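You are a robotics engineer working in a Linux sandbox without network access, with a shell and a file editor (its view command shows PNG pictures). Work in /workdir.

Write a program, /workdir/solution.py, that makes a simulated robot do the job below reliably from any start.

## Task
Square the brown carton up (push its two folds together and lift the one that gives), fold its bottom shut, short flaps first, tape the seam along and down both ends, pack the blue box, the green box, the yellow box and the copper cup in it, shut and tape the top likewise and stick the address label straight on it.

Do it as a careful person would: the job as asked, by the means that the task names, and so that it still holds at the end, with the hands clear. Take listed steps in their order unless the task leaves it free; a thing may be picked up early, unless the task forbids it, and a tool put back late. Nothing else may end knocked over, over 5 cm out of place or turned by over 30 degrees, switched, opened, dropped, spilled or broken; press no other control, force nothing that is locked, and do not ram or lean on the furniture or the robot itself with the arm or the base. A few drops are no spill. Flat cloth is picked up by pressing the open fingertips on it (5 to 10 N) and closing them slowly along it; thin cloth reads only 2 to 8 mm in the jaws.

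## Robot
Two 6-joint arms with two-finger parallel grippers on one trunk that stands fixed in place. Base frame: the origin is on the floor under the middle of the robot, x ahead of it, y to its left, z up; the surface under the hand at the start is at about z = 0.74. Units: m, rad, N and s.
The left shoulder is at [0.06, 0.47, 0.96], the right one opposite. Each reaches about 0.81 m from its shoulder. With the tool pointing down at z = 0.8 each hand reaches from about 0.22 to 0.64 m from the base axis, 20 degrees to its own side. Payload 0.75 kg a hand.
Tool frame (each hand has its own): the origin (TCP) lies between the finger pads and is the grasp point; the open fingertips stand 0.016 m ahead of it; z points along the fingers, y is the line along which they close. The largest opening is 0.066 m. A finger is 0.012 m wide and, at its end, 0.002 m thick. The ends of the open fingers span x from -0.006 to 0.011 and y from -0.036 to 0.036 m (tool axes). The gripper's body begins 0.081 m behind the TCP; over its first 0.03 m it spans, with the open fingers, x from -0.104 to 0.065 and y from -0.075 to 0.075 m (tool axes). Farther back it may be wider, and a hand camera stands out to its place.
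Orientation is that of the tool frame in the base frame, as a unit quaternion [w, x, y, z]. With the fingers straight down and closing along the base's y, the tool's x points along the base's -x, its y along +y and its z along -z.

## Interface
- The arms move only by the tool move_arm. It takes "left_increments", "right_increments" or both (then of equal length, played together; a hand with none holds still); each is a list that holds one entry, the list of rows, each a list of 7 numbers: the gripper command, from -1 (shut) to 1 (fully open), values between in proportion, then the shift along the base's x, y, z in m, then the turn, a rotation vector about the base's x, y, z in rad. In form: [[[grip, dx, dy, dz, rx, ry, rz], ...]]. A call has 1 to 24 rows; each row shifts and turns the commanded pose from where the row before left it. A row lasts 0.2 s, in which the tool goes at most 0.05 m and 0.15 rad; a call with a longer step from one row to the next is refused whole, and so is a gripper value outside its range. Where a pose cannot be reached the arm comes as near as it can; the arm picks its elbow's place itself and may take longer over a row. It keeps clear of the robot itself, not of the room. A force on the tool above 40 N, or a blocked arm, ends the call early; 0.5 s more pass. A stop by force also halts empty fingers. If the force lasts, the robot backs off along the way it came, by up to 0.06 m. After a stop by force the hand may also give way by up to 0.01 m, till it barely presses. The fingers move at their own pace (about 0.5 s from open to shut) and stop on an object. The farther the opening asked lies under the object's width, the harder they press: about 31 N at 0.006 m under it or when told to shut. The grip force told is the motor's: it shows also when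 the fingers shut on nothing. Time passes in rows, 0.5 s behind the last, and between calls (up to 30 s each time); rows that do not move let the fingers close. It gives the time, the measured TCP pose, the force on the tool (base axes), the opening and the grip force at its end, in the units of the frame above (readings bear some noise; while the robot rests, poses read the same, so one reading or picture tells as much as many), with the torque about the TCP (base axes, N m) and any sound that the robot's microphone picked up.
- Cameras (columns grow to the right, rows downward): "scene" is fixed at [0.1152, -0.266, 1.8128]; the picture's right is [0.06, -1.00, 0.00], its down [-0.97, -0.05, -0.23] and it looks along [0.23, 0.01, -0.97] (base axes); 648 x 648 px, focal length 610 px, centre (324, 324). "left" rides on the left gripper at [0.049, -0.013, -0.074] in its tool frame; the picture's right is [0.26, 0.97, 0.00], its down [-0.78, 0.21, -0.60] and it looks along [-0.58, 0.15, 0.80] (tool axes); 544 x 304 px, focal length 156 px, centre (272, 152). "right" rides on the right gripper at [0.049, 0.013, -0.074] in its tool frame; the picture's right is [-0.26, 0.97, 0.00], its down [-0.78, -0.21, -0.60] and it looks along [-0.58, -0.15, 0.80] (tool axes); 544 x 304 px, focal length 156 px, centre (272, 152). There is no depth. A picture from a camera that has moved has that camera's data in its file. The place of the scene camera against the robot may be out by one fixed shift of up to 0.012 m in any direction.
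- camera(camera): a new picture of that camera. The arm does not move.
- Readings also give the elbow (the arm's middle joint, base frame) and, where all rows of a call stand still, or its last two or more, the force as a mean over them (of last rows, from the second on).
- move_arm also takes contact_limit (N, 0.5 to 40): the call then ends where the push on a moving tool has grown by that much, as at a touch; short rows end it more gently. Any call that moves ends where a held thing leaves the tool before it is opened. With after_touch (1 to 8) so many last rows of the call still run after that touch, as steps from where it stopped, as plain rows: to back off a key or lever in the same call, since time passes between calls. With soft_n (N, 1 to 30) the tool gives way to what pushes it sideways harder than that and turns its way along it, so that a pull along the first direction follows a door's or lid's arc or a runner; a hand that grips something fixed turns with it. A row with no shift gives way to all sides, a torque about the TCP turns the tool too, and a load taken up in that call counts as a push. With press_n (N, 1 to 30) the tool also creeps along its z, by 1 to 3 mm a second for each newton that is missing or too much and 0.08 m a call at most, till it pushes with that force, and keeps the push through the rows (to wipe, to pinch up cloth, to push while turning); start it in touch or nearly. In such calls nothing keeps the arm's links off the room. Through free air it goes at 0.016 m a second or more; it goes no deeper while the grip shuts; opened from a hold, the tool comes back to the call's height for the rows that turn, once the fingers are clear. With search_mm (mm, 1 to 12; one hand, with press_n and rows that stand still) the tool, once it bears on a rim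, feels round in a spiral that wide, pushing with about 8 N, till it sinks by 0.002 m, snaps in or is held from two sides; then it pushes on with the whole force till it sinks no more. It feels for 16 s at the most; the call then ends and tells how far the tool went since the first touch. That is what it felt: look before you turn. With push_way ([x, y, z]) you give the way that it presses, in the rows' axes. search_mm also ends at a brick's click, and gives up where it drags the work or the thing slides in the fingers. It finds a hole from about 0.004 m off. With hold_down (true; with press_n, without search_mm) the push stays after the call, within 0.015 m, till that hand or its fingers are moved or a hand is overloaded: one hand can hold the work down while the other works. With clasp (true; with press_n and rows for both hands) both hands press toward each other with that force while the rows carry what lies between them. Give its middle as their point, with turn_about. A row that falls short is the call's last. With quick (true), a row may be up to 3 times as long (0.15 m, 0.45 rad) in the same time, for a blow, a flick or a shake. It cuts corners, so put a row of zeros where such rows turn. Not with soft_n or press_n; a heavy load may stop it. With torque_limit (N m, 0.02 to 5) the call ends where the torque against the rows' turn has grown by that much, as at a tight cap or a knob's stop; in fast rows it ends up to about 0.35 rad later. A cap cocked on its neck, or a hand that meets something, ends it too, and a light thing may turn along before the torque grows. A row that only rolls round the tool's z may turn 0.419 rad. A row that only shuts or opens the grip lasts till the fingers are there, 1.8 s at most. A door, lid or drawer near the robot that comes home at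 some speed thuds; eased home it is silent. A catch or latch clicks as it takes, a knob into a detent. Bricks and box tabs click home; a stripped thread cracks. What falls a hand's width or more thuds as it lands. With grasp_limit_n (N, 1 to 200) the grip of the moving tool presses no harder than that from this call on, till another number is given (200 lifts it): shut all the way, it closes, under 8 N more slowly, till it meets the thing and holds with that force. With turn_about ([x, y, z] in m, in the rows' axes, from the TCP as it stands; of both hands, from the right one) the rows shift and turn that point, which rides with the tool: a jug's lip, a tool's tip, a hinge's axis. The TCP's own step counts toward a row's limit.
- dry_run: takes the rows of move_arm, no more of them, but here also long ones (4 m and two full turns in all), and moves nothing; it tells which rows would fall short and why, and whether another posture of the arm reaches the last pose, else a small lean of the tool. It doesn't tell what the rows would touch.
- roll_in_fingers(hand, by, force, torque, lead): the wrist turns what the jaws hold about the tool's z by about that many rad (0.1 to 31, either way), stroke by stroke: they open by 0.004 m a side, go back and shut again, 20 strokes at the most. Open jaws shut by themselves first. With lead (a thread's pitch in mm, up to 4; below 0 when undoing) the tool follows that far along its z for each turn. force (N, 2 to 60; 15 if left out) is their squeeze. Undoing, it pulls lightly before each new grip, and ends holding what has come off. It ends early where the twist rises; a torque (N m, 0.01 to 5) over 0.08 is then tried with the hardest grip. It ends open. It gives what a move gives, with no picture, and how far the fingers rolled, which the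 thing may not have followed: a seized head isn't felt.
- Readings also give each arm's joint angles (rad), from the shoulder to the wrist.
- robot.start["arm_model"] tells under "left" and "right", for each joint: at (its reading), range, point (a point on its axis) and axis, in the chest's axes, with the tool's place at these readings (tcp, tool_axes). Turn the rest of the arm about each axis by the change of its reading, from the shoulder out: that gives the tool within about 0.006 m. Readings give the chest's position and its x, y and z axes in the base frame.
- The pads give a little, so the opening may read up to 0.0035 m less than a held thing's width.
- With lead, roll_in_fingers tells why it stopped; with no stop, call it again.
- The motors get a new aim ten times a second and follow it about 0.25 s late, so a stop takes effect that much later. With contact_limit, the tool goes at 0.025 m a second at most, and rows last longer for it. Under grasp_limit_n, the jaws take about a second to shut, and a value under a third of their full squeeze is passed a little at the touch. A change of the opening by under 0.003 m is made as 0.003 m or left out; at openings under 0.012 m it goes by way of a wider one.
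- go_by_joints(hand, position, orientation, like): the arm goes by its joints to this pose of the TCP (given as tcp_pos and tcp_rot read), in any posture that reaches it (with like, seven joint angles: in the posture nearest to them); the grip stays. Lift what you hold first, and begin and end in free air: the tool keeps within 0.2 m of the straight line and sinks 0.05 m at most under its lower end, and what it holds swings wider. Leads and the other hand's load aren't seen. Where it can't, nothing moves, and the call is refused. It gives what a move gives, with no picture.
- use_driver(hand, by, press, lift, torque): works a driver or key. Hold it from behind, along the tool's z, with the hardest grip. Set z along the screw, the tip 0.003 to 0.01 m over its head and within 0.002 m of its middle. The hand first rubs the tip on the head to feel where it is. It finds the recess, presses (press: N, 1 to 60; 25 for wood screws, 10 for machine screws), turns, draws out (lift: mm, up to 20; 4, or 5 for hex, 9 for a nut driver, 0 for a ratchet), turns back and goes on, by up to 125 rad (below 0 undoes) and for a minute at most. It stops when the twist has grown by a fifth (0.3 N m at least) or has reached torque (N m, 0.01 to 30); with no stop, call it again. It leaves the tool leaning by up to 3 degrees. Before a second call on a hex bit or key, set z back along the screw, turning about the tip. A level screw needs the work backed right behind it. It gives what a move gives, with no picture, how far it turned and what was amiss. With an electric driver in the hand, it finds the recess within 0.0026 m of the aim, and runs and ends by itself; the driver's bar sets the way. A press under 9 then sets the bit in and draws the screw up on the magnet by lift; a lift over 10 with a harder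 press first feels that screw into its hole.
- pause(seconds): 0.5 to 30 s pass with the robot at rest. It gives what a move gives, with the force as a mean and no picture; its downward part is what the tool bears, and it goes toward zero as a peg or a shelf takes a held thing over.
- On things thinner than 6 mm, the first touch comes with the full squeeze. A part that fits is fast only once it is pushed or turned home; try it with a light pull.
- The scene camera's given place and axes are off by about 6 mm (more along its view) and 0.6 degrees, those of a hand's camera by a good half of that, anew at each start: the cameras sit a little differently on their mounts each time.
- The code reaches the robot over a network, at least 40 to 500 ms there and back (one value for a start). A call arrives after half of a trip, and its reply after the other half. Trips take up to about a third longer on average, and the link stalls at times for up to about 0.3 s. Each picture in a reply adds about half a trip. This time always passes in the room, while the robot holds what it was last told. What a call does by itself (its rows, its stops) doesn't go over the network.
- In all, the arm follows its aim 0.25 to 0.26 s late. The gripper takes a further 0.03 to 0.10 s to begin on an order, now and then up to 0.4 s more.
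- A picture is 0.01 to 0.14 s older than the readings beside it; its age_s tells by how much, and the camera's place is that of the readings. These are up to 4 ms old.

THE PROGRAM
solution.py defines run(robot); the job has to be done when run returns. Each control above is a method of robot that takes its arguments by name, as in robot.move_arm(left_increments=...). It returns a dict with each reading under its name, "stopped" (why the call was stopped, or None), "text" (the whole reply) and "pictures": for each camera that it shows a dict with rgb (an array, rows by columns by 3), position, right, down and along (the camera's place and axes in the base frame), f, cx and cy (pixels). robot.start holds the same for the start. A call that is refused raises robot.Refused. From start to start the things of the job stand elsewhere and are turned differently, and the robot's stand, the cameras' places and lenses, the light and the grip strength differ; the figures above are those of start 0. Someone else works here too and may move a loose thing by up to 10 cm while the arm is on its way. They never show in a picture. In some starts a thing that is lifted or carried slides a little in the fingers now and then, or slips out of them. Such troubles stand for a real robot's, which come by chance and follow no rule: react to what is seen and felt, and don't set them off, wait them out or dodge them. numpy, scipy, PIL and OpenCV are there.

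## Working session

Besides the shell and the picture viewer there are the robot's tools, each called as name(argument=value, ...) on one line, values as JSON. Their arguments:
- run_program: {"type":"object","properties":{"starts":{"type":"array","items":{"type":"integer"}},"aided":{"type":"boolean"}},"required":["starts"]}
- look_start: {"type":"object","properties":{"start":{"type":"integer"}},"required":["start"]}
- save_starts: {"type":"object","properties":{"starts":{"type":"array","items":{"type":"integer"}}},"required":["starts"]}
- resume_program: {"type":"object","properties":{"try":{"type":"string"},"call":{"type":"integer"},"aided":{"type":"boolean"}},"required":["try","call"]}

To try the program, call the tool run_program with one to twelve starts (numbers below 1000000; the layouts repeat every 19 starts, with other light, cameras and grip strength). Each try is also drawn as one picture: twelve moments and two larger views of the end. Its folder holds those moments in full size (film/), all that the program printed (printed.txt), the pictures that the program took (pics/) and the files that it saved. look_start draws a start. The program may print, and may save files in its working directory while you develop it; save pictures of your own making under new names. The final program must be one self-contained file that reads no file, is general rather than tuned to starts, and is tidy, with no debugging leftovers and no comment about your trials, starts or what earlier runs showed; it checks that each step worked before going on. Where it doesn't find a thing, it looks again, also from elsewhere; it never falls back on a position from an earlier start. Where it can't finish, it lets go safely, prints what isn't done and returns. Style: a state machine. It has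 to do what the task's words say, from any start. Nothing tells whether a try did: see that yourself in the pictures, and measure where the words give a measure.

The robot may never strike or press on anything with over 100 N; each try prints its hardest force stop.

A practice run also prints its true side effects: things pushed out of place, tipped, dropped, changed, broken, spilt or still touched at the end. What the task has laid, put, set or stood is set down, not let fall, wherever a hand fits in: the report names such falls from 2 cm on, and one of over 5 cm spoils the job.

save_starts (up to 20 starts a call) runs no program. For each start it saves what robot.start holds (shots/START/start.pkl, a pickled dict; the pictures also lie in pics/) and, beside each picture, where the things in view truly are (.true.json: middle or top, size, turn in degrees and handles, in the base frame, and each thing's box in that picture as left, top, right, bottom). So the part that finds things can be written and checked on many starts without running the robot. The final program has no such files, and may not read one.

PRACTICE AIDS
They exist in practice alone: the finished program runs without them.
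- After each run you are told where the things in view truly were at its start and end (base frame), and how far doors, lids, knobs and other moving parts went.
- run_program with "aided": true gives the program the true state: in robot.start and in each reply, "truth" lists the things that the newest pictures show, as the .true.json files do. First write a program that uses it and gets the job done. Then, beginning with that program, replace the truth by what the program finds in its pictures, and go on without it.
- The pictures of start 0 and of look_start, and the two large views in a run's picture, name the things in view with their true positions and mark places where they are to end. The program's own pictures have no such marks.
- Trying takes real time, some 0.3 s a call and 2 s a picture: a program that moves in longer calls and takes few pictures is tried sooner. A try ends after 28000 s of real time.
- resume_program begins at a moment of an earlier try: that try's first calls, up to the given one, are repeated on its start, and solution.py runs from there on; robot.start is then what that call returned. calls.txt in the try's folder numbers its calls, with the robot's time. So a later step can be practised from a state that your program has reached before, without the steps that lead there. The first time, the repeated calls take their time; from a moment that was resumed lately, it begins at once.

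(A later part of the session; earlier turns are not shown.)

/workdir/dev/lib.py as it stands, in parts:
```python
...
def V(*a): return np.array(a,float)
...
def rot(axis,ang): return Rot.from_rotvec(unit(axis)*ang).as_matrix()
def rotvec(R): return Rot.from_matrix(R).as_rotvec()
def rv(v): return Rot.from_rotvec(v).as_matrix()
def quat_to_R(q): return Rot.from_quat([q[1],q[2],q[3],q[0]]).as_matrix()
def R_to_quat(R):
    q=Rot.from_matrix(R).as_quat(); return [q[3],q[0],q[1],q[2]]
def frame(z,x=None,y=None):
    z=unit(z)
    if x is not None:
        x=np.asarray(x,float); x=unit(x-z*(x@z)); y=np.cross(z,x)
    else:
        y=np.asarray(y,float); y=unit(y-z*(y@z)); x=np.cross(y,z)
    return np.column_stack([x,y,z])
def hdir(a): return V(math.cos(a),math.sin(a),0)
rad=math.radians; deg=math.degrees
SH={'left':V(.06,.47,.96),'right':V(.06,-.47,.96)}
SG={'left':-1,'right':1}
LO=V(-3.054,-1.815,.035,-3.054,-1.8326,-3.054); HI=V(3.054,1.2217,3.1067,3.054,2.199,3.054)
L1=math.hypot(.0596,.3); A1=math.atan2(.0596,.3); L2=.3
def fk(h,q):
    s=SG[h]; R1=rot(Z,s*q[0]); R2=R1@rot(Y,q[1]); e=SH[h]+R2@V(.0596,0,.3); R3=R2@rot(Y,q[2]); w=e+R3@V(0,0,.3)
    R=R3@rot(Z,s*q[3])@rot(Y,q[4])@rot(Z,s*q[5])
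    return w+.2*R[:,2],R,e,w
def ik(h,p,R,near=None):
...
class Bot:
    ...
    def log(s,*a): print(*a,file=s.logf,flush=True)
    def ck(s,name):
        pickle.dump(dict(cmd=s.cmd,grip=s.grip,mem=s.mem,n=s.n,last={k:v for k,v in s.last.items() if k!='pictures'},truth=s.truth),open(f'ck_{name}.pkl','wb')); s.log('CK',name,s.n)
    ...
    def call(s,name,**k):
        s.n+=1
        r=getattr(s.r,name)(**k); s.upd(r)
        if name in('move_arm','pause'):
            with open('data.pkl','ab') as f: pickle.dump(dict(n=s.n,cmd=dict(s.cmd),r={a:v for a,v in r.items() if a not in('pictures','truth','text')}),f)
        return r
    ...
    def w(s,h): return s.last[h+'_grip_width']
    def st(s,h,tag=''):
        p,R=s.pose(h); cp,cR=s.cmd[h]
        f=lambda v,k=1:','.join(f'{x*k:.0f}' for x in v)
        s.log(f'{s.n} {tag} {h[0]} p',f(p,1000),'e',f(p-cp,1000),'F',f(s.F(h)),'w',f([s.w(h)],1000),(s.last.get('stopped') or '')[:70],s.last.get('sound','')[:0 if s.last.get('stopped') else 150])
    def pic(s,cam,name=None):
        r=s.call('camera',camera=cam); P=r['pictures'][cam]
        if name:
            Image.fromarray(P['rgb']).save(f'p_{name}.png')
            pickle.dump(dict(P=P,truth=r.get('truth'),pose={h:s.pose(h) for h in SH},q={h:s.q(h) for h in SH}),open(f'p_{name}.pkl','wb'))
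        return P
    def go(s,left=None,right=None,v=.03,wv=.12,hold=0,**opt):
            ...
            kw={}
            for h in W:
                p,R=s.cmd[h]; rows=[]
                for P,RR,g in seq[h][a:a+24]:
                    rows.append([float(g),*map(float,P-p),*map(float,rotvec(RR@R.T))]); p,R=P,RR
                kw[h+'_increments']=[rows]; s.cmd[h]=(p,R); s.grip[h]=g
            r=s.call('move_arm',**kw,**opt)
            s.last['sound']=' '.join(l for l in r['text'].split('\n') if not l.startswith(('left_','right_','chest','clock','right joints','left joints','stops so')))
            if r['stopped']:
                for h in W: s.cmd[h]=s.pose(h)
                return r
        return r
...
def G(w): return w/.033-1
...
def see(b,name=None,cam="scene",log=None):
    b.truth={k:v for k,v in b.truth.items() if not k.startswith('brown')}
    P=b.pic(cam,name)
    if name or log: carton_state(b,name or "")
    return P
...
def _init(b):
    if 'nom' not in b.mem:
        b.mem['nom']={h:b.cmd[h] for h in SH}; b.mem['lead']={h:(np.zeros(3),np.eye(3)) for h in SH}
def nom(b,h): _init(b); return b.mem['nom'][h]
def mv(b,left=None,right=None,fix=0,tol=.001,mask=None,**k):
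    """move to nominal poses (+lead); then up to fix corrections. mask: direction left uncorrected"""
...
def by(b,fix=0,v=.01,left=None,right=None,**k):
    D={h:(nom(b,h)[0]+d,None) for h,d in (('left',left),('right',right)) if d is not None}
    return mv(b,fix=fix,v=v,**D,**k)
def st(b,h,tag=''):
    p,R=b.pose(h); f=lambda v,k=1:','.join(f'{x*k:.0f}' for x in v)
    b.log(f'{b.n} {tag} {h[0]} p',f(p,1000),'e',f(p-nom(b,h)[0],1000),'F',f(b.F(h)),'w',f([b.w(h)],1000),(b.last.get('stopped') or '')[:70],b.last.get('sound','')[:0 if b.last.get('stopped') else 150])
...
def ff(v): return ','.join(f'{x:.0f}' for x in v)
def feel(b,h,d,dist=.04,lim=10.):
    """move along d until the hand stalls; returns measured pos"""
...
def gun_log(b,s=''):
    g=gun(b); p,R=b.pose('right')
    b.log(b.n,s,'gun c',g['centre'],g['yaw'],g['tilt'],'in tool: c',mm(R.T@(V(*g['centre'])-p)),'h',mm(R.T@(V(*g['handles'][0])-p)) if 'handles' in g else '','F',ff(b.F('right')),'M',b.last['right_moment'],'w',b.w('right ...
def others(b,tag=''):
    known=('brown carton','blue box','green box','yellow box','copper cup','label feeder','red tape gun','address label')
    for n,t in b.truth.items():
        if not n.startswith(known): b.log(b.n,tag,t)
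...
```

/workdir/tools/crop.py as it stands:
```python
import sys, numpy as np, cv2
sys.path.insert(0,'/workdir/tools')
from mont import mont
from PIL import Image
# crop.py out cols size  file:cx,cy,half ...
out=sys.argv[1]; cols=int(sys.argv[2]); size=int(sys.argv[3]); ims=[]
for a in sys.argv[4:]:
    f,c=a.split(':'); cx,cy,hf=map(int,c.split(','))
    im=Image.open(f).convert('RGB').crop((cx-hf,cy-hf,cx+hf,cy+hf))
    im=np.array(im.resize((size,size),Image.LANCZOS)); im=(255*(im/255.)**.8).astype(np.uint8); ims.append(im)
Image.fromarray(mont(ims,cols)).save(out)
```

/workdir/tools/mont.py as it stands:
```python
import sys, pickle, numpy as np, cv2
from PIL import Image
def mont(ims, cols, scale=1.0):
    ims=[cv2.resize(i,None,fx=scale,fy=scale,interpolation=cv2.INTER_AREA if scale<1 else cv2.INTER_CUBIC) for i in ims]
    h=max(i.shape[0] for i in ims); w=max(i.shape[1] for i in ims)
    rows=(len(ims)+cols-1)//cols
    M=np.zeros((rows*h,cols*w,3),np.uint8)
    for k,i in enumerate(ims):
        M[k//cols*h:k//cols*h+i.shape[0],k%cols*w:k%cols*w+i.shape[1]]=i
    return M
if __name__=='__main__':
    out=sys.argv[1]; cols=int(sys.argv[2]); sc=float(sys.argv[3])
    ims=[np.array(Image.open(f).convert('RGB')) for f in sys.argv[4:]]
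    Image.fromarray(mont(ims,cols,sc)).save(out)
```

```bash
cd /workdir; cd $(ls -d runs/*|tail -1); pwd; cat log.txt; python3 ../../tools/crop.py ../../view/a.png 2 600 p_l0.png:272,110,110 p_l1.png:272,110,110 p_l2.png:272,110,110 p_l3.png:272,110,110
```

```text
/workdir/runs/029_start6
30  gun c [0.464, -0.137, 1.01] 50.0 92 in tool: c -34.4,18.2,102.0 h -5.5,-1.7,13.5 F -11,-7,-12 M [0.07, -0.08, -0.06] w 0.0216 32.6  
33  r p 437,-124,1116 e 6,-10,-1 F -6,-4,-6 w 22  right hand out of reach, approached as far as the arm can: row 1 (row 1: the arm is stretched; short by 0.004 m and 0.087 rad)
36  r p 434,-125,1113 e 24,-19,-4 F -4,-2,-4 w 22  right hand out of reach, approached as far as the arm can: row 1 (row 1: the arm is stretched; short by 0.001 m and 0.087 rad)
39  r p 447,-156,1098 e 20,13,-19 F 12,11,3 w 22  right hand out of reach, approached as far as the arm can: row 1 (row 1: joint 6 at its end (1 is at the shoulder); short by 0.005 m and 0.087 rad)
```

View /workdir/view/a.png

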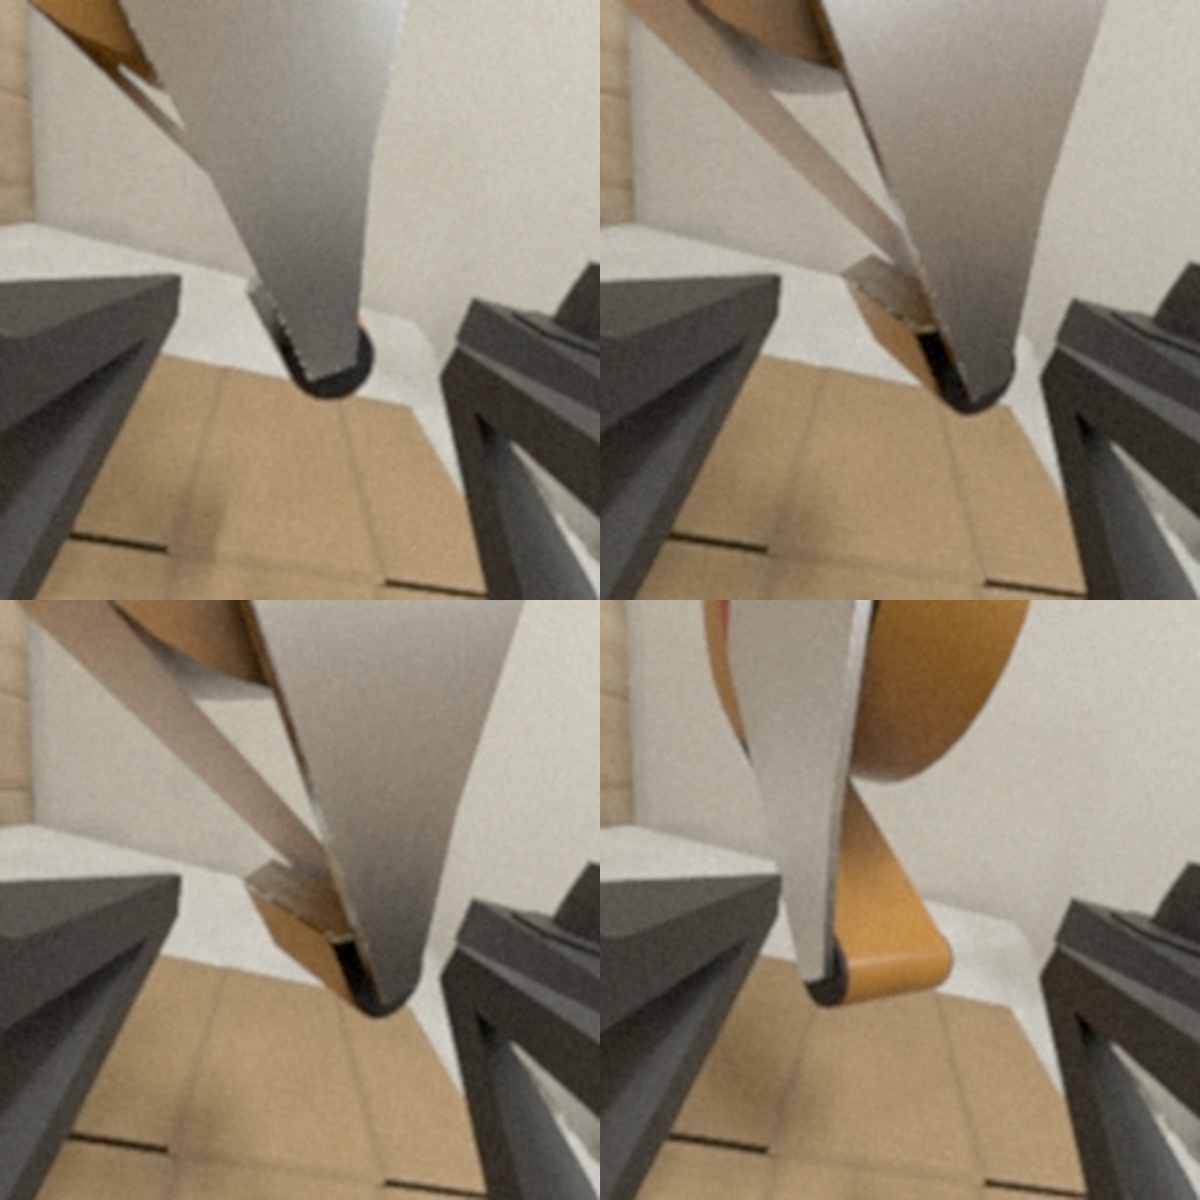

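```bash
cd /workdir; cat > solution.py <<'E'
import sys; sys.path.insert(0,'/workdir/dev')
from lib import *
def run(robot):
    b=Bot(robot,ck='/workdir/runs/028_start6/ck_a.pkl')
    p,R=nom(b,'right'); R=rot(X,rad(-5))@R
    N=V(-.034,0,-.247); Nt=R.T@N
    def pose(n,RR): return n-RR@Nt,RR
    for i,(lean,d,x) in enumerate(((0,-1,.46),(30,-1,.42),(-30,-1,.46),(0,1,.36))):
        RR=rot(Y,rad(lean))@R
        mv(b,right=pose(V(x,-.25,.80),RR),fix=2); b.pic('right'); gun_log(b,f'lean{lean}')
        feel(b,'right',-Z,.06); by(b,right=Z*.002); b.call('pause',seconds=1.5); st(b,'right')
        by(b,right=X*d*.07,v=.008); st(b,'right'); b.pic('left',f'l{i}'); b.pic('right'); gun_log(b,'roll')
        by(b,right=Z*.03); see(b,f's{i}'); others(b)
E
```

```text
(no output)
```

resume_program(try="028_start6", call=25, aided=true)

```text
start 6: the program ran to its end; ended at 100 s after 53 calls; force stops 0; side effects: spares tape gun is still touched; picture: runs/030_start6/film.png
truly, at the start (base frame, m): brown carton middle [0.404, -0.076, 0.742], turned -85.0 degrees; blue box middle [0.508, 0.161, 0.756], turned -2.0 degrees; brown carton inside top [0.359, -0.08, 0.818], turned -85.0 degrees; green box middle [0.279, 0.096, 0.754], turned -139.0 degrees; yellow box middle [0.394, 0.172, 0.752], turned 152.0 degrees; copper cup middle [0.222, 0.193, 0.761], turned -90.0 degrees; address label middle [0.4, 0.306, 0.815], turned -93.0 degrees; brown carton left bottom flap middle [0.316, -0.048, 0.748], turned to 0.0 degrees (shut 90.0, open 0.0); brown carton front bottom flap middle [0.315, -0.084, 0.742], turned to 0.0 degrees (shut 90.0, open 0.0); brown carton left wall middle [0.401, -0.041, 0.748], turned to 2.0 degrees (shut 90.0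, open 0.0); label feeder middle [0.426, 0.305, 0.777], turned -93.0 degrees; brown carton back bottom flap middle [0.328, -0.233, 0.751], turned to 0.0 degrees (shut 90.0, open 0.0); brown carton back wall middle [0.416, -0.225, 0.751], turned to 178.0 degrees (shut 90.0, open 0.0); brown carton left top flap middle [0.486, -0.034, 0.748], turned to 0.0 degrees (shut 90.0, open 0.0); brown carton front top flap middle [0.492, -0.069, 0.742], turned to 0.0 degrees (shut 90.0, open 0.0); brown carton back top flap middle [0.505, -0.218, 0.751], turned to 0.0 degrees (shut 90.0, open 0.0)
truly, at the end (base frame, m): brown carton middle [0.404, -0.076, 0.742], turned -85.0 degrees; blue box middle [0.508, 0.161, 0.756], turned -2.0 degrees; brown carton inside top [0.359, -0.08, 0.818], turned -85.0 degrees; green box middle [0.279, 0.096, 0.754], turned -139.0 degrees; yellow box middle [0.394, 0.172, 0.752], turned 152.0 degrees; copper cup middle [0.222, 0.193, 0.761], turned -90.0 degrees; address label middle [0.4, 0.306, 0.815], turned -93.0 degrees; red tape gun middle [0.483, -0.253, 0.925], turned -117.0 degrees; brown carton left wall middle [0.401, -0.041, 0.748], turned to 2.0 degrees (shut 90.0, open 0.0); brown carton left top flap middle [0.486, -0.034, 0.748], turned to 0.0 degrees (shut 90.0, open 0.0); brown carton front top flap middle [0.492, -0.069, 0.742], turned to -0.0 degrees (shut 90.0, open 0.0); brown carton left bottom flap middle [0.316, -0.048, 0.748], turned to 0.0 degrees (shut 90.0, open 0.0); brown carton front bottom flap middle [0.315, -0.083, 0.742], turned to 0.0 degrees (shut 90.0, open 0.0); brown carton back wall middle [0.416, -0.225, 0.751], turned to 178.0 degrees (shut 90.0, open 0.0); brown carton back top flap middle [0.505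, -0.218, 0.751], turned to 0.0 degrees (shut 90.0, open 0.0); brown carton back bottom flap middle [0.328, -0.233, 0.751], turned to 0.4 degrees (shut 90.0, open 0.0)
truly, parts that move: brown carton left bottom flap turns from 90 (shut) to 0 (open) degrees: 0 at the start, 0 to 0 on the way, 0 at the end; brown carton front bottom flap turns from 90 (shut) to 0 (open) degrees: 0 at the start, 0 to 0 on the way, 0 at the end; brown carton left wall turns from 90 (shut) to 0 (open) degrees: 2 at the start, 2 to 2 on the way, 2 at the end; brown carton back bottom flap turns from 90 (shut) to 0 (open) degrees: 0 at the start, 0 to 0.4 on the way, 0.4 at the end; brown carton back wall turns from 90 (shut) to 0 (open) degrees: 178 at the start, 178 to 178 on the way, 178 at the end; brown carton left top flap turns from 90 (shut) to 0 (open) degrees: 0 at the start, 0 to 0 on the way, 0 at the end; brown carton front top flap turns from 90 (shut) to 0 (open) degrees: 0 at the start, 0 to 0 on the way, -0 at the end; brown carton back top flap turns from 90 (shut) to 0 (open) degrees: 0 at the start, 0 to 0 on the way, 0 at the end
```

```bash
cd /workdir; cd $(ls -d runs/*|tail -1); pwd; cat log.txt|cut -c1-170; python3 ../../tools/crop.py ../../view/a.png 4 400 p_l{0,1,2,3}.png:272,110,110 p_s{0,1,2,3}.png:480,290,130
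```

```text
/workdir/runs/030_start6
29 lean0 gun c [0.512, -0.253, 0.94] 31.0 91 in tool: c -37.6,18.7,100.6 h -7.8,-0.3,12.5 F 10,3,-3 M [0.02, 0.27, 0.09] w 0.0216 33.5  
33  r p 490,-250,1012 e 0,1,4 F -1,-0,2 w 22  
34  r p 422,-252,1012 e 2,-1,4 F 9,2,8 w 22  
36 roll gun c [0.444, -0.253, 0.906] 17.0 91 in tool: c -39.1,16.7,99.5 h -7.6,-1.1,11.0 F 9,2,8 M [0.01, 0.25, 0.07] w 0.0219 32.7  
38 s0 c[0.404, -0.076, 0.742] yaw-85.0 tilt0 fbf=-0 ftf=-0 kbf=0 ktf=0 kw=178 lbf=0 ltf=0 lw=2
42 lean30 gun c [0.516, -0.252, 0.885] -180.0 90 in tool: c -30.8,23.4,89.1 h -0.9,-0.1,2.5 F 9,2,-6 M [0.05, 0.11, 0.09] w 0.0216 32.6  right hand out of reach, approach
50  r p 532,-252,971 e 1,1,5 F -6,-3,4 w 23  
51  r p 462,-252,966 e 1,1,0 F 13,3,11 w 23  
53 roll gun c [0.425, -0.255, 0.862] 180.0 90 in tool: c -41.7,8.8,102.1 h -8.6,-0.2,13.7 F 13,3,11 M [0.05, 1.7, 0.16] w 0.0228 33.4  
55 s1 c[0.404, -0.076, 0.742] yaw-85.0 tilt0 fbf=0 ftf=-0 kbf=0 ktf=0 kw=178 lbf=0 ltf=0 lw=2
58 lean-30 gun c [0.43, -0.249, 0.95] 2.0 91 in tool: c -33.2,14.9,96.2 h -3.5,0.3,6.8 F 7,6,-2 M [-0.17, 0.55, 0.02] w 0.0222 32.6  
61  r p 364,-250,985 e -2,0,15 F 0,2,1 w 22  
62  r p 298,-250,982 e 2,0,12 F 7,5,-0 w 22  
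64 roll gun c [0.367, -0.244, 0.908] 5.0 92 in tool: c -29.5,18.1,95.3 h -0.3,-0.7,6.2 F 7,5,-0 M [0.23, -0.23, 0.0] w 0.0216 33.4  
66 s2 c[0.404, -0.076, 0.742] yaw-85.0 tilt0 fbf=0 ftf=-0 kbf=0 ktf=0 kw=178 lbf=0 ltf=0 lw=2
69 lean0 gun c [0.413, -0.253, 0.941] 20.0 90 in tool: c -39.6,19.1,98.1 h -8.2,0.1,10.6 F -9,-3,-8 M [0.03, -0.12, -0.03] w 0.0216 32.5  
73  r p 397,-247,1011 e 0,0,4 F -6,-2,-0 w 22  
74  r p 465,-247,1011 e -2,1,4 F -11,-3,0 w 22  
76 roll gun c [0.482, -0.251, 0.904] -90.0 90 in tool: c -41.6,17.1,98.4 h -8.4,-0.9,10.5 F -11,-3,0 M [0.05, 0.35, -0.11] w 0.0216 33.2  
78 s3 c[0.404, -0.076, 0.742] yaw-85.0 tilt0 fbf=0 ftf=-0 kbf=0 ktf=0 kw=178 lbf=0 ltf=0 lw=2
```

View /workdir/view/a.png

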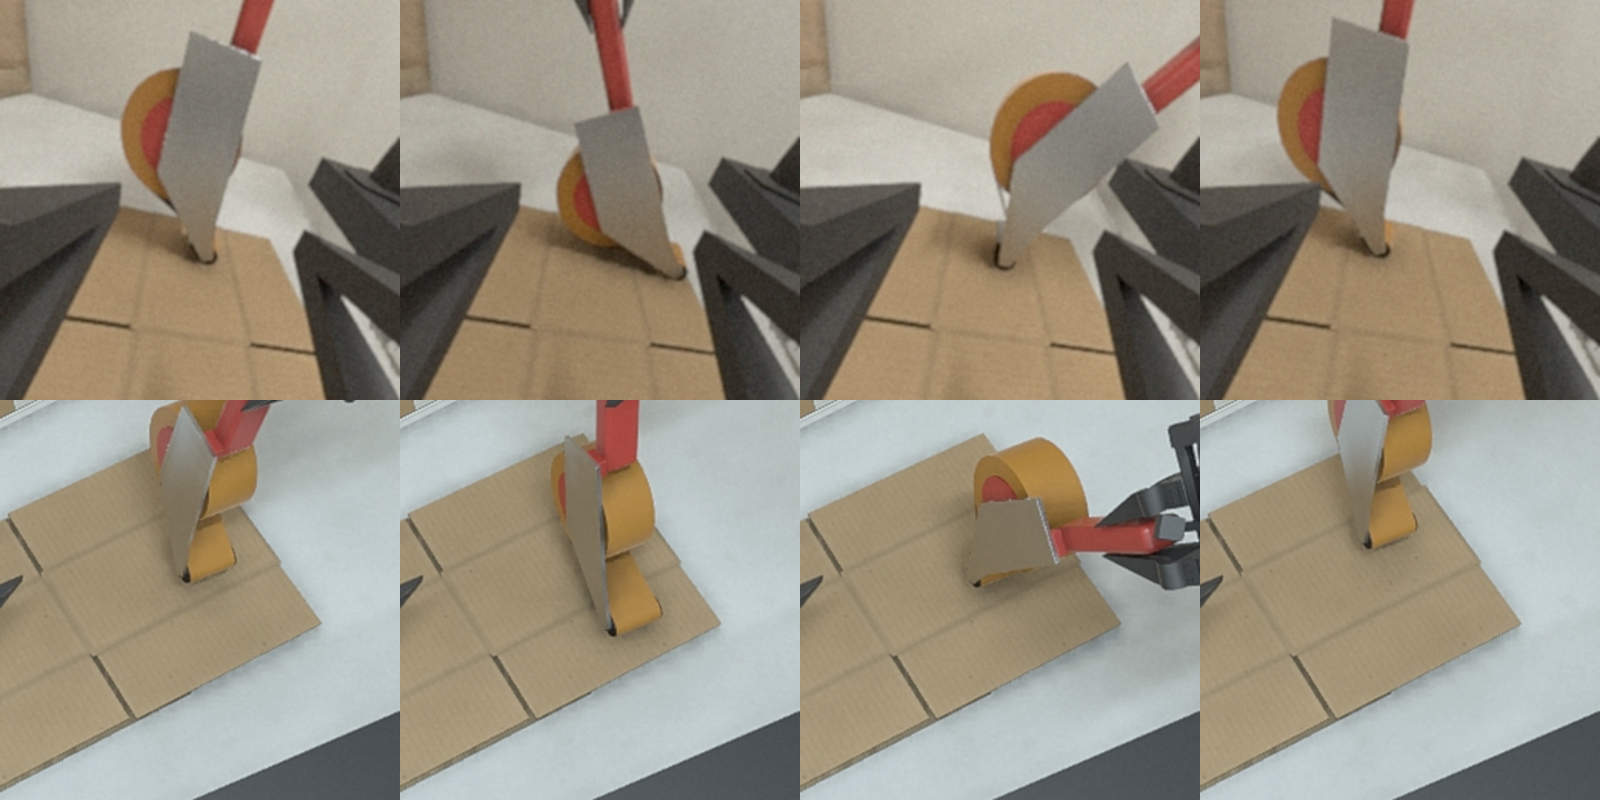

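```bash
cd /workdir
cat >> dev/lib.py <<'E'
def rebase(b,*hs):
    _init(b)
    for h in hs: b.cmd[h]=b.pose(h); b.mem['nom'][h]=b.pose(h); b.mem['lead'][h]=(np.zeros(3),np.eye(3))
def T(b,n): return b.truth['brown carton '+n]
def Tc(b,n): return V(*T(b,n)['centre'])
def snd(b): return (b.last.get('stopped') or '')+' '+b.last.get('sound','')
E
cat > solution.py <<'E'
import sys; sys.path.insert(0,'/workdir/dev')
from lib import *
def run(robot):
    b=Bot(robot,ck='/workdir/runs/023_start6/ck_c.pkl')
    st(b,'left'); st(b,'right')
    u=hdir(rad(-78)); v=np.cross(Z,u); C=V(.426,-.2035,.822); tau=rad(45)
    def hand(h,C,beta,gap):
        n=-u if h=='right' else u
        d=rot(-u,beta)@-Z
        R=frame(n*math.cos(tau)+d*math.sin(tau),x=-n*math.sin(tau)+d*math.cos(tau))
        return C-n*(.1135+gap)-R@V(-.006,0,.016),R
    b0=rad(-45)
    for be in (-45,0,45):
        for h in SH: b.log(h,be,ik(h,*hand(h,C+Z*.05*(be>-45),rad(be),0)))
    mv(b,**{h:(nom(b,h)[0]+Z*.05,None,1) for h in SH})
    mv(b,**{h:hand(h,C+Z*.13,b0,.04) for h in SH})
    mv(b,**{h:hand(h,C,b0,.02) for h in SH},fix=2); see(b,'s0'); b.ck('a')
    mv(b,**{h:hand(h,C,b0,-.002) for h in SH},v=.005); st(b,'left'); st(b,'right')
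    def rows(L):
        mid=(b.pose('left')[0]-b.pose('right')[0])/2
        r=b.call('move_arm',left_increments=[L],right_increments=[L],clasp=True,press_n=6,turn_about=list(map(float,mid)))
        b.log(r['text'][-400:] if r['stopped'] else ''); rebase(b,'left','right'); st(b,'left'); st(b,'right')
    row=lambda d=(0,0,0),r=(0,0,0):[1.,*map(float,d),*map(float,r)]
    rows([row()]*5+[row(Z*.01)]*10); see(b,'s1')
    rows([row(-v*.003-u*.003,-u*rad(90/20))]*20); see(b,'s2'); b.ck('b')
    b.log({n:t['centre'] for n,t in b.truth.items() if 'carton' in n})
E
```

```text
(no output)
```

resume_program(try="023_start6", call=144, aided=true)

```text
start 6: the program ran to its end; ended at 221 s after 11 calls; force stops 0; side effects: none; picture: runs/031_start6/film.png
truly, at the start (base frame, m): brown carton middle [0.404, -0.076, 0.742], turned -85.0 degrees; blue box middle [0.508, 0.161, 0.756], turned -2.0 degrees; brown carton inside top [0.359, -0.08, 0.818], turned -85.0 degrees; green box middle [0.279, 0.096, 0.754], turned -139.0 degrees; yellow box middle [0.394, 0.172, 0.752], turned 152.0 degrees; copper cup middle [0.222, 0.193, 0.761], turned -90.0 degrees; address label middle [0.4, 0.306, 0.815], turned -93.0 degrees; brown carton left bottom flap middle [0.316, -0.048, 0.748], turned to 0.0 degrees (shut 90.0, open 0.0); brown carton front bottom flap middle [0.315, -0.084, 0.742], turned to 0.0 degrees (shut 90.0, open 0.0); brown carton left wall middle [0.401, -0.041, 0.748], turned to 2.0 degrees (shut 90.0, open 0.0); label feeder middle [0.426, 0.305, 0.777], turned -93.0 degrees; brown carton back bottom flap middle [0.328, -0.233, 0.751], turned to 0.0 degrees (shut 90.0, open 0.0); brown carton back wall middle [0.416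, -0.225, 0.751], turned to 178.0 degrees (shut 90.0, open 0.0); brown carton left top flap middle [0.486, -0.034, 0.748], turned to 0.0 degrees (shut 90.0, open 0.0); brown carton front top flap middle [0.492, -0.069, 0.742], turned to 0.0 degrees (shut 90.0, open 0.0); brown carton back top flap middle [0.505, -0.218, 0.751], turned to 0.0 degrees (shut 90.0, open 0.0)
truly, at the end (base frame, m): brown carton middle [0.436, -0.218, 0.742], turned -88.0 degrees; blue box middle [0.508, 0.161, 0.756], turned -2.0 degrees; green box middle [0.279, 0.096, 0.754], turned -139.0 degrees; yellow box middle [0.394, 0.172, 0.752], turned 152.0 degrees; copper cup middle [0.222, 0.193, 0.761], turned -90.0 degrees; address label middle [0.4, 0.306, 0.815], turned -93.0 degrees; brown carton back wall middle [0.436, -0.213, 0.895], turned to 88.5 degrees (shut 90.0, open 0.0); brown carton back bottom flap middle [0.347, -0.216, 0.895], turned to 0.1 degrees (shut 90.0, open 0.0); brown carton left wall middle [0.432, -0.104, 0.819], turned to 91.5 degrees (shut 90.0, open 0.0); brown carton left bottom flap middle [0.347, -0.107, 0.819], turned to 0.2 degrees (shut 90.0, open 0.0); brown carton back top flap middle [0.525, -0.21, 0.895], turned to 0.1 degrees (shut 90.0, open 0.0); brown carton left top flap middle [0.517, -0.101, 0.819], turned to -0.0 degrees (shut 90.0, open 0.0); brown carton right bottom flap middle [0.355, -0.33, 0.819], turned to 0.0 degrees (shut 90.0, open 0.0); brown carton right top flap middle [0.525, -0.324, 0.819], turned to 0.0 degrees (shut 90.0, open 0.0); brown carton front bottom flap middle [0.347, -0.221, 0.742], turned to 1.0 degrees (shut 90.0, open 0.0); brown carton front top flap middle [0.525, -0.214, 0.742], turned to 0.1 degrees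 (shut 90.0, open 0.0)
truly, parts that move: brown carton left bottom flap turns from 90 (shut) to 0 (open) degrees: 0 at the start, 0 to 0.2 on the way, 0.2 at the end; brown carton front bottom flap turns from 90 (shut) to 0 (open) degrees: 0 at the start, 0 to 1.3 on the way, 1 at the end; brown carton left wall turns from 90 (shut) to 0 (open) degrees: 2 at the start, 2 to 96.9 on the way, 91.5 at the end; brown carton back bottom flap turns from 90 (shut) to 0 (open) degrees: 0 at the start, 0 to 0.1 on the way, 0.1 at the end; brown carton back wall turns from 90 (shut) to 0 (open) degrees: 178 at the start, 83.1 to 178 on the way, 88.5 at the end; brown carton left top flap turns from 90 (shut) to 0 (open) degrees: 0 at the start, 0 to 0 on the way, -0 at the end; brown carton front top flap turns from 90 (shut) to 0 (open) degrees: 0 at the start, 0 to 0.1 on the way, 0.1 at the end; brown carton back top flap turns from 90 (shut) to 0 (open) degrees: 0 at the start, 0 to 0.1 on the way, 0.1 at the end
```

```bash
cd /workdir; cd $(ls -d runs/*|tail -1); pwd; cat log.txt|cut -c1-700; python3 ../../tools/crop.py ../../view/a.png 3 500 p_s{0,1,2}.png:440,280,200
```

```text
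/workdir/runs/031_start6
144  l p 388,170,900 e -10,-3,1 F 0,-0,1 w 0  
144  r p 429,-221,934 e -1,-1,-17 F 3,1,-2 w 66  
left -45 [ 1.1227  0.7923  1.5137  1.0825 -0.3692 -1.813 ]
right -45 [-0.0622  0.482   2.2178 -1.5094 -0.956  -0.44  ]
left 0 [ 0.9225  0.7134  1.2958  0.684   0.4955 -0.9427]
right 0 [ 0.0046  0.4524  1.7757  0.8187  1.2471 -2.1844]
left 45 [ 0.7537  0.9832  0.9264  1.1407  1.1102 -0.7579]
right 45 [ 0.0452  0.8278  1.2363  0.7017  1.875  -1.4701]
150 s0 c[0.425, -0.201, 0.742] yaw-78.0 tilt0 fbf=1 ftf=0 kbf=0 ktf=0 kw=83 lbf=-0 ltf=-0 lw=97 rbf=0 rtf=0
CK a 150
151  l p 395,-30,830 e 1,50,3 F -5,9,4 w 66  
151  r p 443,-294,859 e -5,34,32 F 3,-1,1 w 66  

152  l p 400,-63,903 e 0,0,0 F 1,1,-5 w 66  
152  r p 435,-262,941 e 0,0,0 F -0,1,-6 w 66  
153 s1 kw=87 fbf=1 ftf=0 kbf=0 ktf=0 lbf=0 ltf=-0 lw=93 rbf=0 rtf=0

154  l p 391,-65,903 e 0,0,0 F 0,-2,-5 w 66  
154  r p 427,-246,953 e 0,0,0 F -8,-2,-0 w 66  
155 s2 c[0.436, -0.218, 0.742] yaw-88.0 tilt0 fbf=1 ftf=0 kbf=0 ktf=0 kw=88 lbf=0 ltf=-0 lw=92 rbf=0 rtf=0
CK b 155
{'brown carton': [0.436, -0.218, 0.742], 'brown carton back wall': [0.436, -0.213, 0.895], 'brown carton back bottom flap': [0.347, -0.216, 0.895], 'brown carton left wall': [0.432, -0.104, 0.819], 'brown carton left bottom flap': [0.347, -0.107, 0.819], 'brown carton back top flap': [0.525, -0.21, 0.895], 'brown carton left top flap': [0.517, -0.101, 0.819], 'brown carton right bottom flap': [0.355, -0.33, 0.819], 'brown carton right top flap': [0.525, -0.324, 0.819], 'brown carton front bottom flap': [0.347, -0.221, 0.742], 'brown carton front top flap': [0.525, -0.214, 0.742]}
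```

View /workdir/view/a.png

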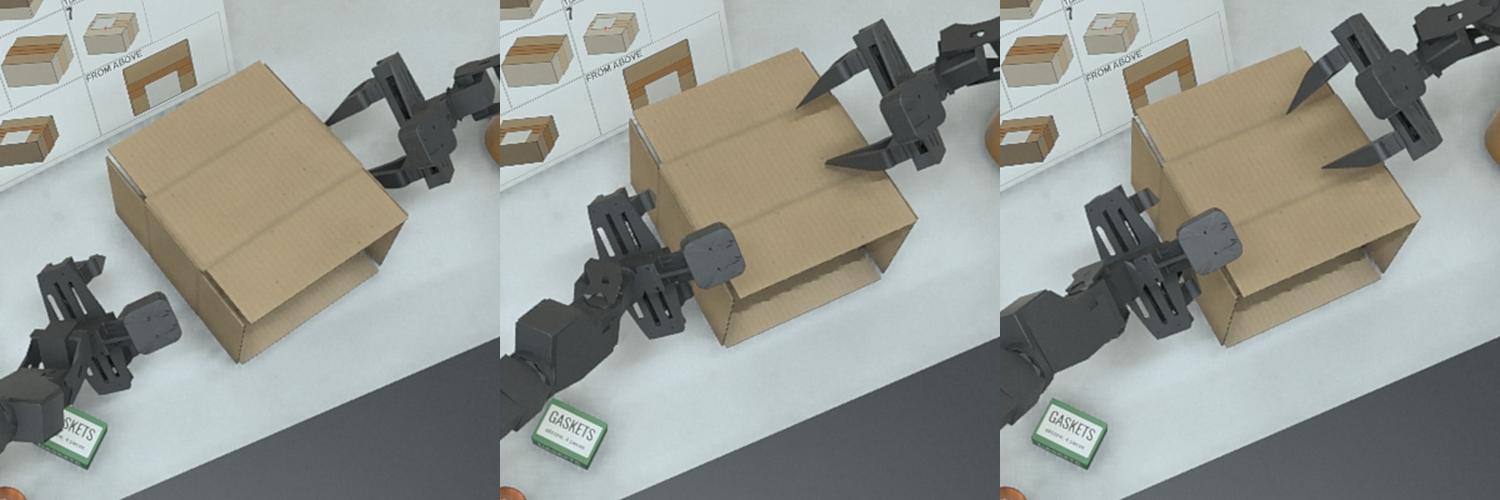

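```bash
cd /workdir/runs/031_start6; tail -12 calls.txt | cut -c1-200; cat > /workdir/tools/dj.py <<'E'
import sys,pickle; sys.path.insert(0,'/workdir/dev')
from lib import *
f=open('data.pkl','rb'); a=int(sys.argv[1]) if len(sys.argv)>1 else 0; z=int(sys.argv[2]) if len(sys.argv)>2 else 9999
while True:
    try: d=pickle.load(f)
    except EOFError: break
    if not a<=d['n']<=z: continue
    r=d['r']; s=f"{d['n']} "
    for h in (sys.argv[3:] or SH):
        q=np.array(r[h+'_joint angles'])[[0,1,3,4,5,6]]; e=np.array(r[h+'_tcp_pos'])-d['cmd'][h][0]; er=deg(np.linalg.norm(rotvec(quat_to_R(r[h+'_tcp_rot'])@d['cmd'][h][1].T)))
        s+=f"{h[0]} q {q.round(2)} e {ff(e*1000)} {er:.0f}deg | "
    print(s,r['stopped'] or '')
E
python3 /workdir/tools/dj.py; python3 -c "
import pickle; d=pickle.load(open('/workdir/runs/023_start6/ck_c.pkl','rb')); print(d['last']['left_joint angles'],d['last']['right_joint angles']); print(d['last']['text'])"
```

```text
144 207.3 s camera
145 208.4 s move_arm
146 210.6 s move_arm
147 212.2 s move_arm
148 213.0 s move_arm
149 213.8 s move_arm
150 213.9 s camera
151 215.8 s move_arm
152 219.4 s move_arm
153 219.5 s camera
154 221.0 s move_arm
155 221.1 s camera
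145 l q [ 0.42  0.19  2.04  1.18  0.86 -1.86] e -2,-1,-3 2deg | r q [ 0.45  0.25  1.56  0.35  1.26 -1.32] e 1,0,-16 2deg |  
146 l q [ 0.94  0.27  1.87  0.35  0.05 -1.06] e 5,62,9 13deg | r q [-0.    0.07  2.07  1.04  0.93 -2.65] e -4,38,11 13deg |  
147 l q [ 0.96  0.6   1.86  0.07 -0.26 -0.76] e 5,63,8 13deg | r q [ 0.05  0.3   2.18  1.36  0.77 -3.06] e -3,37,41 12deg |  
148 l q [ 1.    0.62  1.83  0.33 -0.3  -1.05] e 0,76,3 22deg | r q [ 0.05  0.3   2.18  1.36  0.77 -3.07] e -7,53,51 25deg |  
149 l q [ 1.03  0.63  1.82  0.55 -0.36 -1.28] e 0,76,2 27deg | r q [ 0.05  0.3   2.18  1.36  0.77 -3.06] e -8,54,49 38deg |  
151 l q [ 1.05  0.68  1.73  0.68 -0.34 -1.4 ] e 1,75,4 26deg | r q [ 0.11  0.3   2.18  1.4   0.74 -3.06] e -7,52,49 38deg |  
152 l q [ 1.07  0.6   1.53  1.82 -0.23 -2.56] e 6,42,77 27deg | r q [ 0.22  0.09  2.11  1.13  0.76 -2.58] e -15,85,131 40deg |  
154 l q [ 1.06  0.58  1.51  2.4  -0.21 -3.02] e -10,-2,0 9deg | r q [ 0.26  0.12  1.98  0.9   0.9  -2.19] e -7,16,12 12deg |  
[0.421, 0.269, 0.0, 2.084, 1.321, 0.808, -2.061] [0.447, 0.288, 0.0, 1.653, 0.37, 1.129, -1.375]
taken
```

```bash
cd /workdir
python3 - <<'E'
s=open('/workdir/dev/lib.py').read()
s=s.replace("""            if r['stopped']:
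                for h in W: s.cmd[h]=s.pose(h)""","""            if 'out of reach' in r['text'] and not r['stopped']:
                r['stopped']=s.last['stopped']='SHORT '+s.last['sound']; s.log(s.n,r['stopped'][:260])
            if r['stopped']:
                for h in W: s.cmd[h]=s.pose(h)""")
s+='''
def ik2(h,p,R):
    s=SG[h]; w=p-.2*R[:,2]-SH[h]; d=np.linalg.norm(w)
    if d>L1+L2-.006 or d<.16: return []
    a=math.atan2(w[1],w[0]); r=math.hypot(w[0],w[1])
    el=math.acos((d*d-L1*L1-L2*L2)/(2*L1*L2)); q3=el+A1
    q2=math.atan2(r,w[2])-math.atan2(L2*math.sin(el),L1+L2*math.cos(el))-A1
    M=(rot(Z,a)@rot(Y,q2+q3)).T@R; out=[]
    for sg in (1,-1):
        q5=sg*math.acos(np.clip(M[2,2],-1,1)); q4=math.atan2(sg*M[1,2],sg*M[0,2]); q6=math.atan2(sg*M[2,1],-sg*M[2,0])
        out.append(V(s*a,q2,q3,s*q4,q5,s*q6))
    return out
def interp(poses,v=.02,wv=.08):
    out=[poses[0][:2]]
    for a,c in zip(poses,poses[1:]):
        dr=rotvec(c[1]@a[1].T); n=max(1,math.ceil(np.linalg.norm(c[0]-a[0])/v),math.ceil(np.linalg.norm(dr)/wv))
        out+=[(a[0]+(c[0]-a[0])*i/n,rv(dr*i/n)@a[1]) for i in range(1,n+1)]
    return out
def track(h,poses,branch):
    """joint path of one wrist branch; margin (rad) to limits/singularity"""
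    Q=[]
    for p,R in interp(poses):
        s=ik2(h,p,R)
        if not s: return None,-9
        Q.append(s[branch])
    Q=np.unwrap(np.array(Q),axis=0)
    return Q,min((Q-LO).min(),(HI-Q).min(),np.abs(Q[:,4]).min()-.1)
def best(h,poses):
    r=[track(h,poses,k) for k in (0,1)]
    return max(r,key=lambda a:a[1])
def jq(b,h,q):
    _init(b); p,R=fk(h,q)[:2]
    b.call('go_by_joints',hand=h,position=list(map(float,p)),orientation=list(map(float,R_to_quat(R))),like=[float(a) for a in (q[0],q[1],0,*q[2:])])
    b.cmd[h]=(p,R); b.mem['nom'][h]=(p,R); b.mem['lead'][h]=(np.zeros(3),np.eye(3))
'''
open('/workdir/dev/lib.py','w').write(s)
E
cat > /tmp/t.py <<'E'
import sys; sys.path.insert(0,'/workdir/dev')
from lib import *
def hand(h,C,u,beta,tau,gap,flip):
    n=-u if h=='right' else u
    d=rot(-u,beta)@-Z
    R=frame(n*math.cos(tau)+d*math.sin(tau),x=flip*(-n*math.sin(tau)+d*math.cos(tau)))
    return C-n*(.1135+gap)-R@V(-.006*flip,0,.016),R
for C,yaw in ((V(.426,-.2,.83),-78),(V(.36,-.2,.83),-90),(V(.36,-.2,.83),-110),(V(.36,-.1,.83),-90)):
  u=hdir(rad(yaw))
  for tau in (0,15,30):
    s=f'{C} {yaw} {tau} '
    for h in SH:
      for flip in (1,-1):
        P=[hand(h,C+Z*.15,u,rad(-45),rad(tau),.04,flip),hand(h,C,u,rad(-45),rad(tau),0,flip)]+[hand(h,C+Z*.1,u,rad(b),rad(tau),0,flip) for b in range(-45,46,15)]+[hand(h,C+Z*.04,u,rad(45),rad(tau),0,flip)]
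        Q,m=best(h,P); s+=f'{h[0]}{flip} {m:.2f} '+(f'q5={Q[0,4]:.1f} ' if Q is not None else '')
    print(s)
E
python3 /tmp/t.py
```

```text
[ 0.426 -0.2    0.83 ] -78 0 l1 0.21 q5=-0.9 l-1 0.21 q5=0.9 r1 -0.05 q5=-1.9 r-1 0.25 q5=1.9 
[ 0.426 -0.2    0.83 ] -78 15 l1 0.35 q5=-0.6 l-1 0.25 q5=0.6 r1 0.02 q5=-1.6 r-1 0.39 q5=1.6 
[ 0.426 -0.2    0.83 ] -78 30 l1 0.06 q5=-0.2 l-1 -1.87 q5=0.2 r1 -0.04 q5=-1.4 r-1 0.32 q5=1.4 
[ 0.36 -0.2   0.83] -90 0 l1 0.22 q5=-1.0 l-1 0.22 q5=1.0 r1 0.09 q5=-1.7 r-1 0.40 q5=1.7 
[ 0.36 -0.2   0.83] -90 15 l1 0.37 q5=-0.7 l-1 0.37 q5=0.7 r1 0.23 q5=-1.5 r-1 0.57 q5=1.5 
[ 0.36 -0.2   0.83] -90 30 l1 0.21 q5=-0.3 l-1 0.21 q5=0.3 r1 0.22 q5=-1.3 r-1 0.55 q5=1.3 
[ 0.36 -0.2   0.83] -110 0 l1 -0.04 q5=1.3 l-1 -0.04 q5=1.3 r1 0.23 q5=-1.6 r-1 0.39 q5=1.6 
[ 0.36 -0.2   0.83] -110 15 l1 0.01 q5=-1.0 l-1 0.01 q5=1.0 r1 -9.00 r-1 -9.00 
[ 0.36 -0.2   0.83] -110 30 l1 -9.00 l-1 -9.00 r1 -9.00 r-1 -9.00 
[ 0.36 -0.1   0.83] -90 0 l1 0.33 q5=-1.2 l-1 0.33 q5=1.2 r1 0.26 q5=-1.6 r-1 0.41 q5=1.6 
[ 0.36 -0.1   0.83] -90 15 l1 0.49 q5=-0.9 l-1 0.49 q5=0.9 r1 0.39 q5=-1.3 r-1 0.57 q5=1.3 
[ 0.36 -0.1   0.83] -90 30 l1 0.39 q5=-0.5 l-1 0.34 q5=0.5 r1 0.38 q5=-1.0 r-1 0.56 q5=1.0 
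```

```bash
cd /workdir; cat > solution.py <<'E'
import sys; sys.path.insert(0,'/workdir/dev')
from lib import *
def hand(h,C,u,beta,tau,gap,flip,half=.1135):
    n=-u if h=='right' else u
    d=rot(-u,beta)@-Z
    R=frame(n*math.cos(tau)+d*math.sin(tau),x=flip*(-n*math.sin(tau)+d*math.cos(tau)))
    return C-n*(half+gap)-R@V(-.006*flip,0,.016),R
def run(robot):
    b=Bot(robot,ck='/workdir/runs/023_start6/ck_c.pkl')
    u=hdir(rad(-78)); v=np.cross(Z,u); C=V(.426,-.2035,.84); tau=rad(15); fl={'left':1,'right':-1}
    H=lambda h,C,be,gap:hand(h,C,u,rad(be),tau,gap,fl[h])
    mv(b,**{h:(nom(b,h)[0]+Z*.1,None,G(.056)) for h in SH})
    for h in SH:
        Q,m=best(h,[H(h,C+Z*.18,-45,.04),H(h,C,-45,0)]+[H(h,C+Z*.1,be,0) for be in range(-45,46,15)]); b.log(h,m,Q[0])
        jq(b,h,Q[0])
    mv(b,**{h:H(h,C,-45,.02) for h in SH},fix=2); see(b,'s0'); b.ck('a')
    mv(b,**{h:H(h,C,-45,-.001) for h in SH},v=.005); st(b,'left'); st(b,'right')
    def rows(L,**k):
        mid=(b.pose('left')[0]-b.pose('right')[0])/2
        r=b.call('move_arm',left_increments=[L],right_increments=[L],clasp=True,press_n=6,turn_about=list(map(float,mid)),**k)
        b.log([l for l in r['text'].split('\n') if not l.startswith(('left_','right_','chest','clock','right joints','left joints','stops so'))]); rebase(b,'left','right'); st(b,'left'); st(b,'right')
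    row=lambda d=(0,0,0),r=(0,0,0):[G(.056),*map(float,d),*map(float,r)]
    rows([row()]*5+[row(Z*.01)]*9); see(b,'s1')
    rows([row(-v*.003,-u*rad(90/20))]*20); see(b,'s2'); b.ck('b')
    b.log({n[13:]:t['centre'] for n,t in b.truth.items() if 'carton' in n})
E
```

```text
(no output)
```

resume_program(try="023_start6", call=144, aided=true)

```text
start 6: the program crashed; ended at 228 s after 12 calls; force stops 0; side effects: spares carton back is still touched; picture: runs/032_start6/film.png
truly, at the start (base frame, m): brown carton middle [0.404, -0.076, 0.742], turned -85.0 degrees; blue box middle [0.508, 0.161, 0.756], turned -2.0 degrees; brown carton inside top [0.359, -0.08, 0.818], turned -85.0 degrees; green box middle [0.279, 0.096, 0.754], turned -139.0 degrees; yellow box middle [0.394, 0.172, 0.752], turned 152.0 degrees; copper cup middle [0.222, 0.193, 0.761], turned -90.0 degrees; address label middle [0.4, 0.306, 0.815], turned -93.0 degrees; brown carton left bottom flap middle [0.316, -0.048, 0.748], turned to 0.0 degrees (shut 90.0, open 0.0); brown carton front bottom flap middle [0.315, -0.084, 0.742], turned to 0.0 degrees (shut 90.0, open 0.0); brown carton left wall middle [0.401, -0.041, 0.748], turned to 2.0 degrees (shut 90.0, open 0.0); label feeder middle [0.426, 0.305, 0.777], turned -93.0 degrees; brown carton back bottom flap middle [0.328, -0.233, 0.751], turned to 0.0 degrees (shut 90.0, open 0.0); brown carton back wall middle [0.416, -0.225, 0.751], turned to 178.0 degrees (shut 90.0, open 0.0); brown carton left top flap middle [0.486, -0.034, 0.748], turned to 0.0 degrees (shut 90.0, open 0.0); brown carton front top flap middle [0.492, -0.069, 0.742], turned to 0.0 degrees (shut 90.0, open 0.0); brown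 carton back top flap middle [0.505, -0.218, 0.751], turned to 0.0 degrees (shut 90.0, open 0.0)
truly, at the end (base frame, m): brown carton middle [0.372, -0.125, 0.742], turned -76.0 degrees; blue box middle [0.508, 0.161, 0.756], turned -2.0 degrees; brown carton inside top [0.328, -0.136, 0.818], turned -76.0 degrees; green box middle [0.279, 0.096, 0.754], turned -139.0 degrees; yellow box middle [0.394, 0.172, 0.752], turned 152.0 degrees; copper cup middle [0.222, 0.193, 0.761], turned -90.0 degrees; address label middle [0.4, 0.306, 0.815], turned -93.0 degrees; brown carton back wall middle [0.391, -0.2, 0.874], turned to 121.3 degrees (shut 90.0, open 0.0); brown carton right wall middle [0.409, -0.271, 0.807], turned to 58.7 degrees (shut 90.0, open 0.0); brown carton back top flap middle [0.477, -0.178, 0.874], turned to 0.1 degrees (shut 90.0, open 0.0); brown carton back bottom flap middle [0.305, -0.222, 0.874], turned to 0.1 degrees (shut 90.0, open 0.0); brown carton right bottom flap middle [0.327, -0.292, 0.807], turned to 0.0 degrees (shut 90.0, open 0.0); brown carton left wall middle [0.353, -0.054, 0.809], turned to 58.7 degrees (shut 90.0, open 0.0); brown carton right top flap middle [0.491, -0.249, 0.807], turned to 0.0 degrees (shut 90.0, open 0.0); brown carton left top flap middle [0.436, -0.033, 0.809], turned to -0.0 degrees (shut 90.0, open 0.0); brown carton left bottom flap middle [0.271, -0.076, 0.809], turned to -0.0 degrees (shut 90.0, open 0.0)
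truly, parts that move: brown carton left bottom flap turns from 90 (shut) to 0 (open) degrees: 0 at the start, 0 to 0 on the way, -0 at the end; brown carton front bottom flap turns from 90 (shut) to 0 (open) degrees: 0 at the start, 0 to 1.3 on the way, 0.8 at the end; brown carton left wall turns from 90 (shut) to 0 (open) degrees: 2 at the start, 2 to 91.5 on the way, 58.7 at the end; brown carton back bottom flap turns from 90 (shut) to 0 (open) degrees: 0 at the start, 0 to 0.1 on the way, 0.1 at the end; brown carton back wall turns from 90 (shut) to 0 (open) degrees: 178 at the start, 88.5 to 178 on the way, 121.3 at the end; brown carton left top flap turns from 90 (shut) to 0 (open) degrees: 0 at the start, 0 to 0 on the way, -0 at the end; brown carton front top flap turns from 90 (shut) to 0 (open) degrees: 0 at the start, 0 to 1 on the way, 1 at the end; brown carton back top flap turns from 90 (shut) to 0 (open) degrees: 0 at the start, 0 to 0.1 on the way, 0.1 at the end
Traceback (most recent call last):
  File "solution.py", line 25, in run
    b.log({n[13:]:t['centre'] for n,t in b.truth.items() if 'carton' in n})
                  ~^^^^^^^^^^
KeyError: 'centre'
```

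```bash
cd /workdir; cd $(ls -d runs/*|tail -1); pwd; cat log.txt|cut -c1-700; python3 ../../tools/crop.py ../../view/a.png 3 500 p_s{0,1,2}.png:440,280,200
```

```text
/workdir/runs/032_start6
left 0.36515854778210277 [ 0.9043  0.3633  1.7851 -0.6239 -0.4652 -0.2817]
right 0.3725889639076063 [-0.2331  0.376   1.7642  1.2768  1.6814  0.1586]
151 s0 c[0.426, -0.205, 0.742] yaw-78.0 tilt0 fbf=1 ftf=0 kbf=0 ktf=0 kw=88 lbf=-0 ltf=-0 lw=92 rbf=0 rtf=0
CK a 151
152  l p 403,-76,840 e 2,0,1 F -8,14,6 w 56  
152  r p 458,-334,834 e 4,-4,-5 F 6,-5,-4 w 56  
[]
153  l p 410,-79,891 e 0,0,0 F 1,5,-10 w 56  
153  r p 464,-333,922 e 0,0,0 F 8,-11,-4 w 56  
154 s1 c[0.436, -0.203, 0.812] yaw-78.0 tilt9 ftf=0 kbf=0 kw=99 lbf=-0 ltf=-0 lw=81 rbf=0 rtf=0 rw=81
[]
155  l p 376,-127,918 e 0,0,0 F -8,10,4 w 56  
155  r p 409,-299,918 e 0,0,0 F -7,1,2 w 56  
156 s2 c[0.372, -0.125, 0.742] yaw-76.0 tilt0 fbf=1 ftf=1 kbf=0 ktf=0 kw=121 lbf=-0 ltf=-0 lw=59 rbf=0
CK b 156
```

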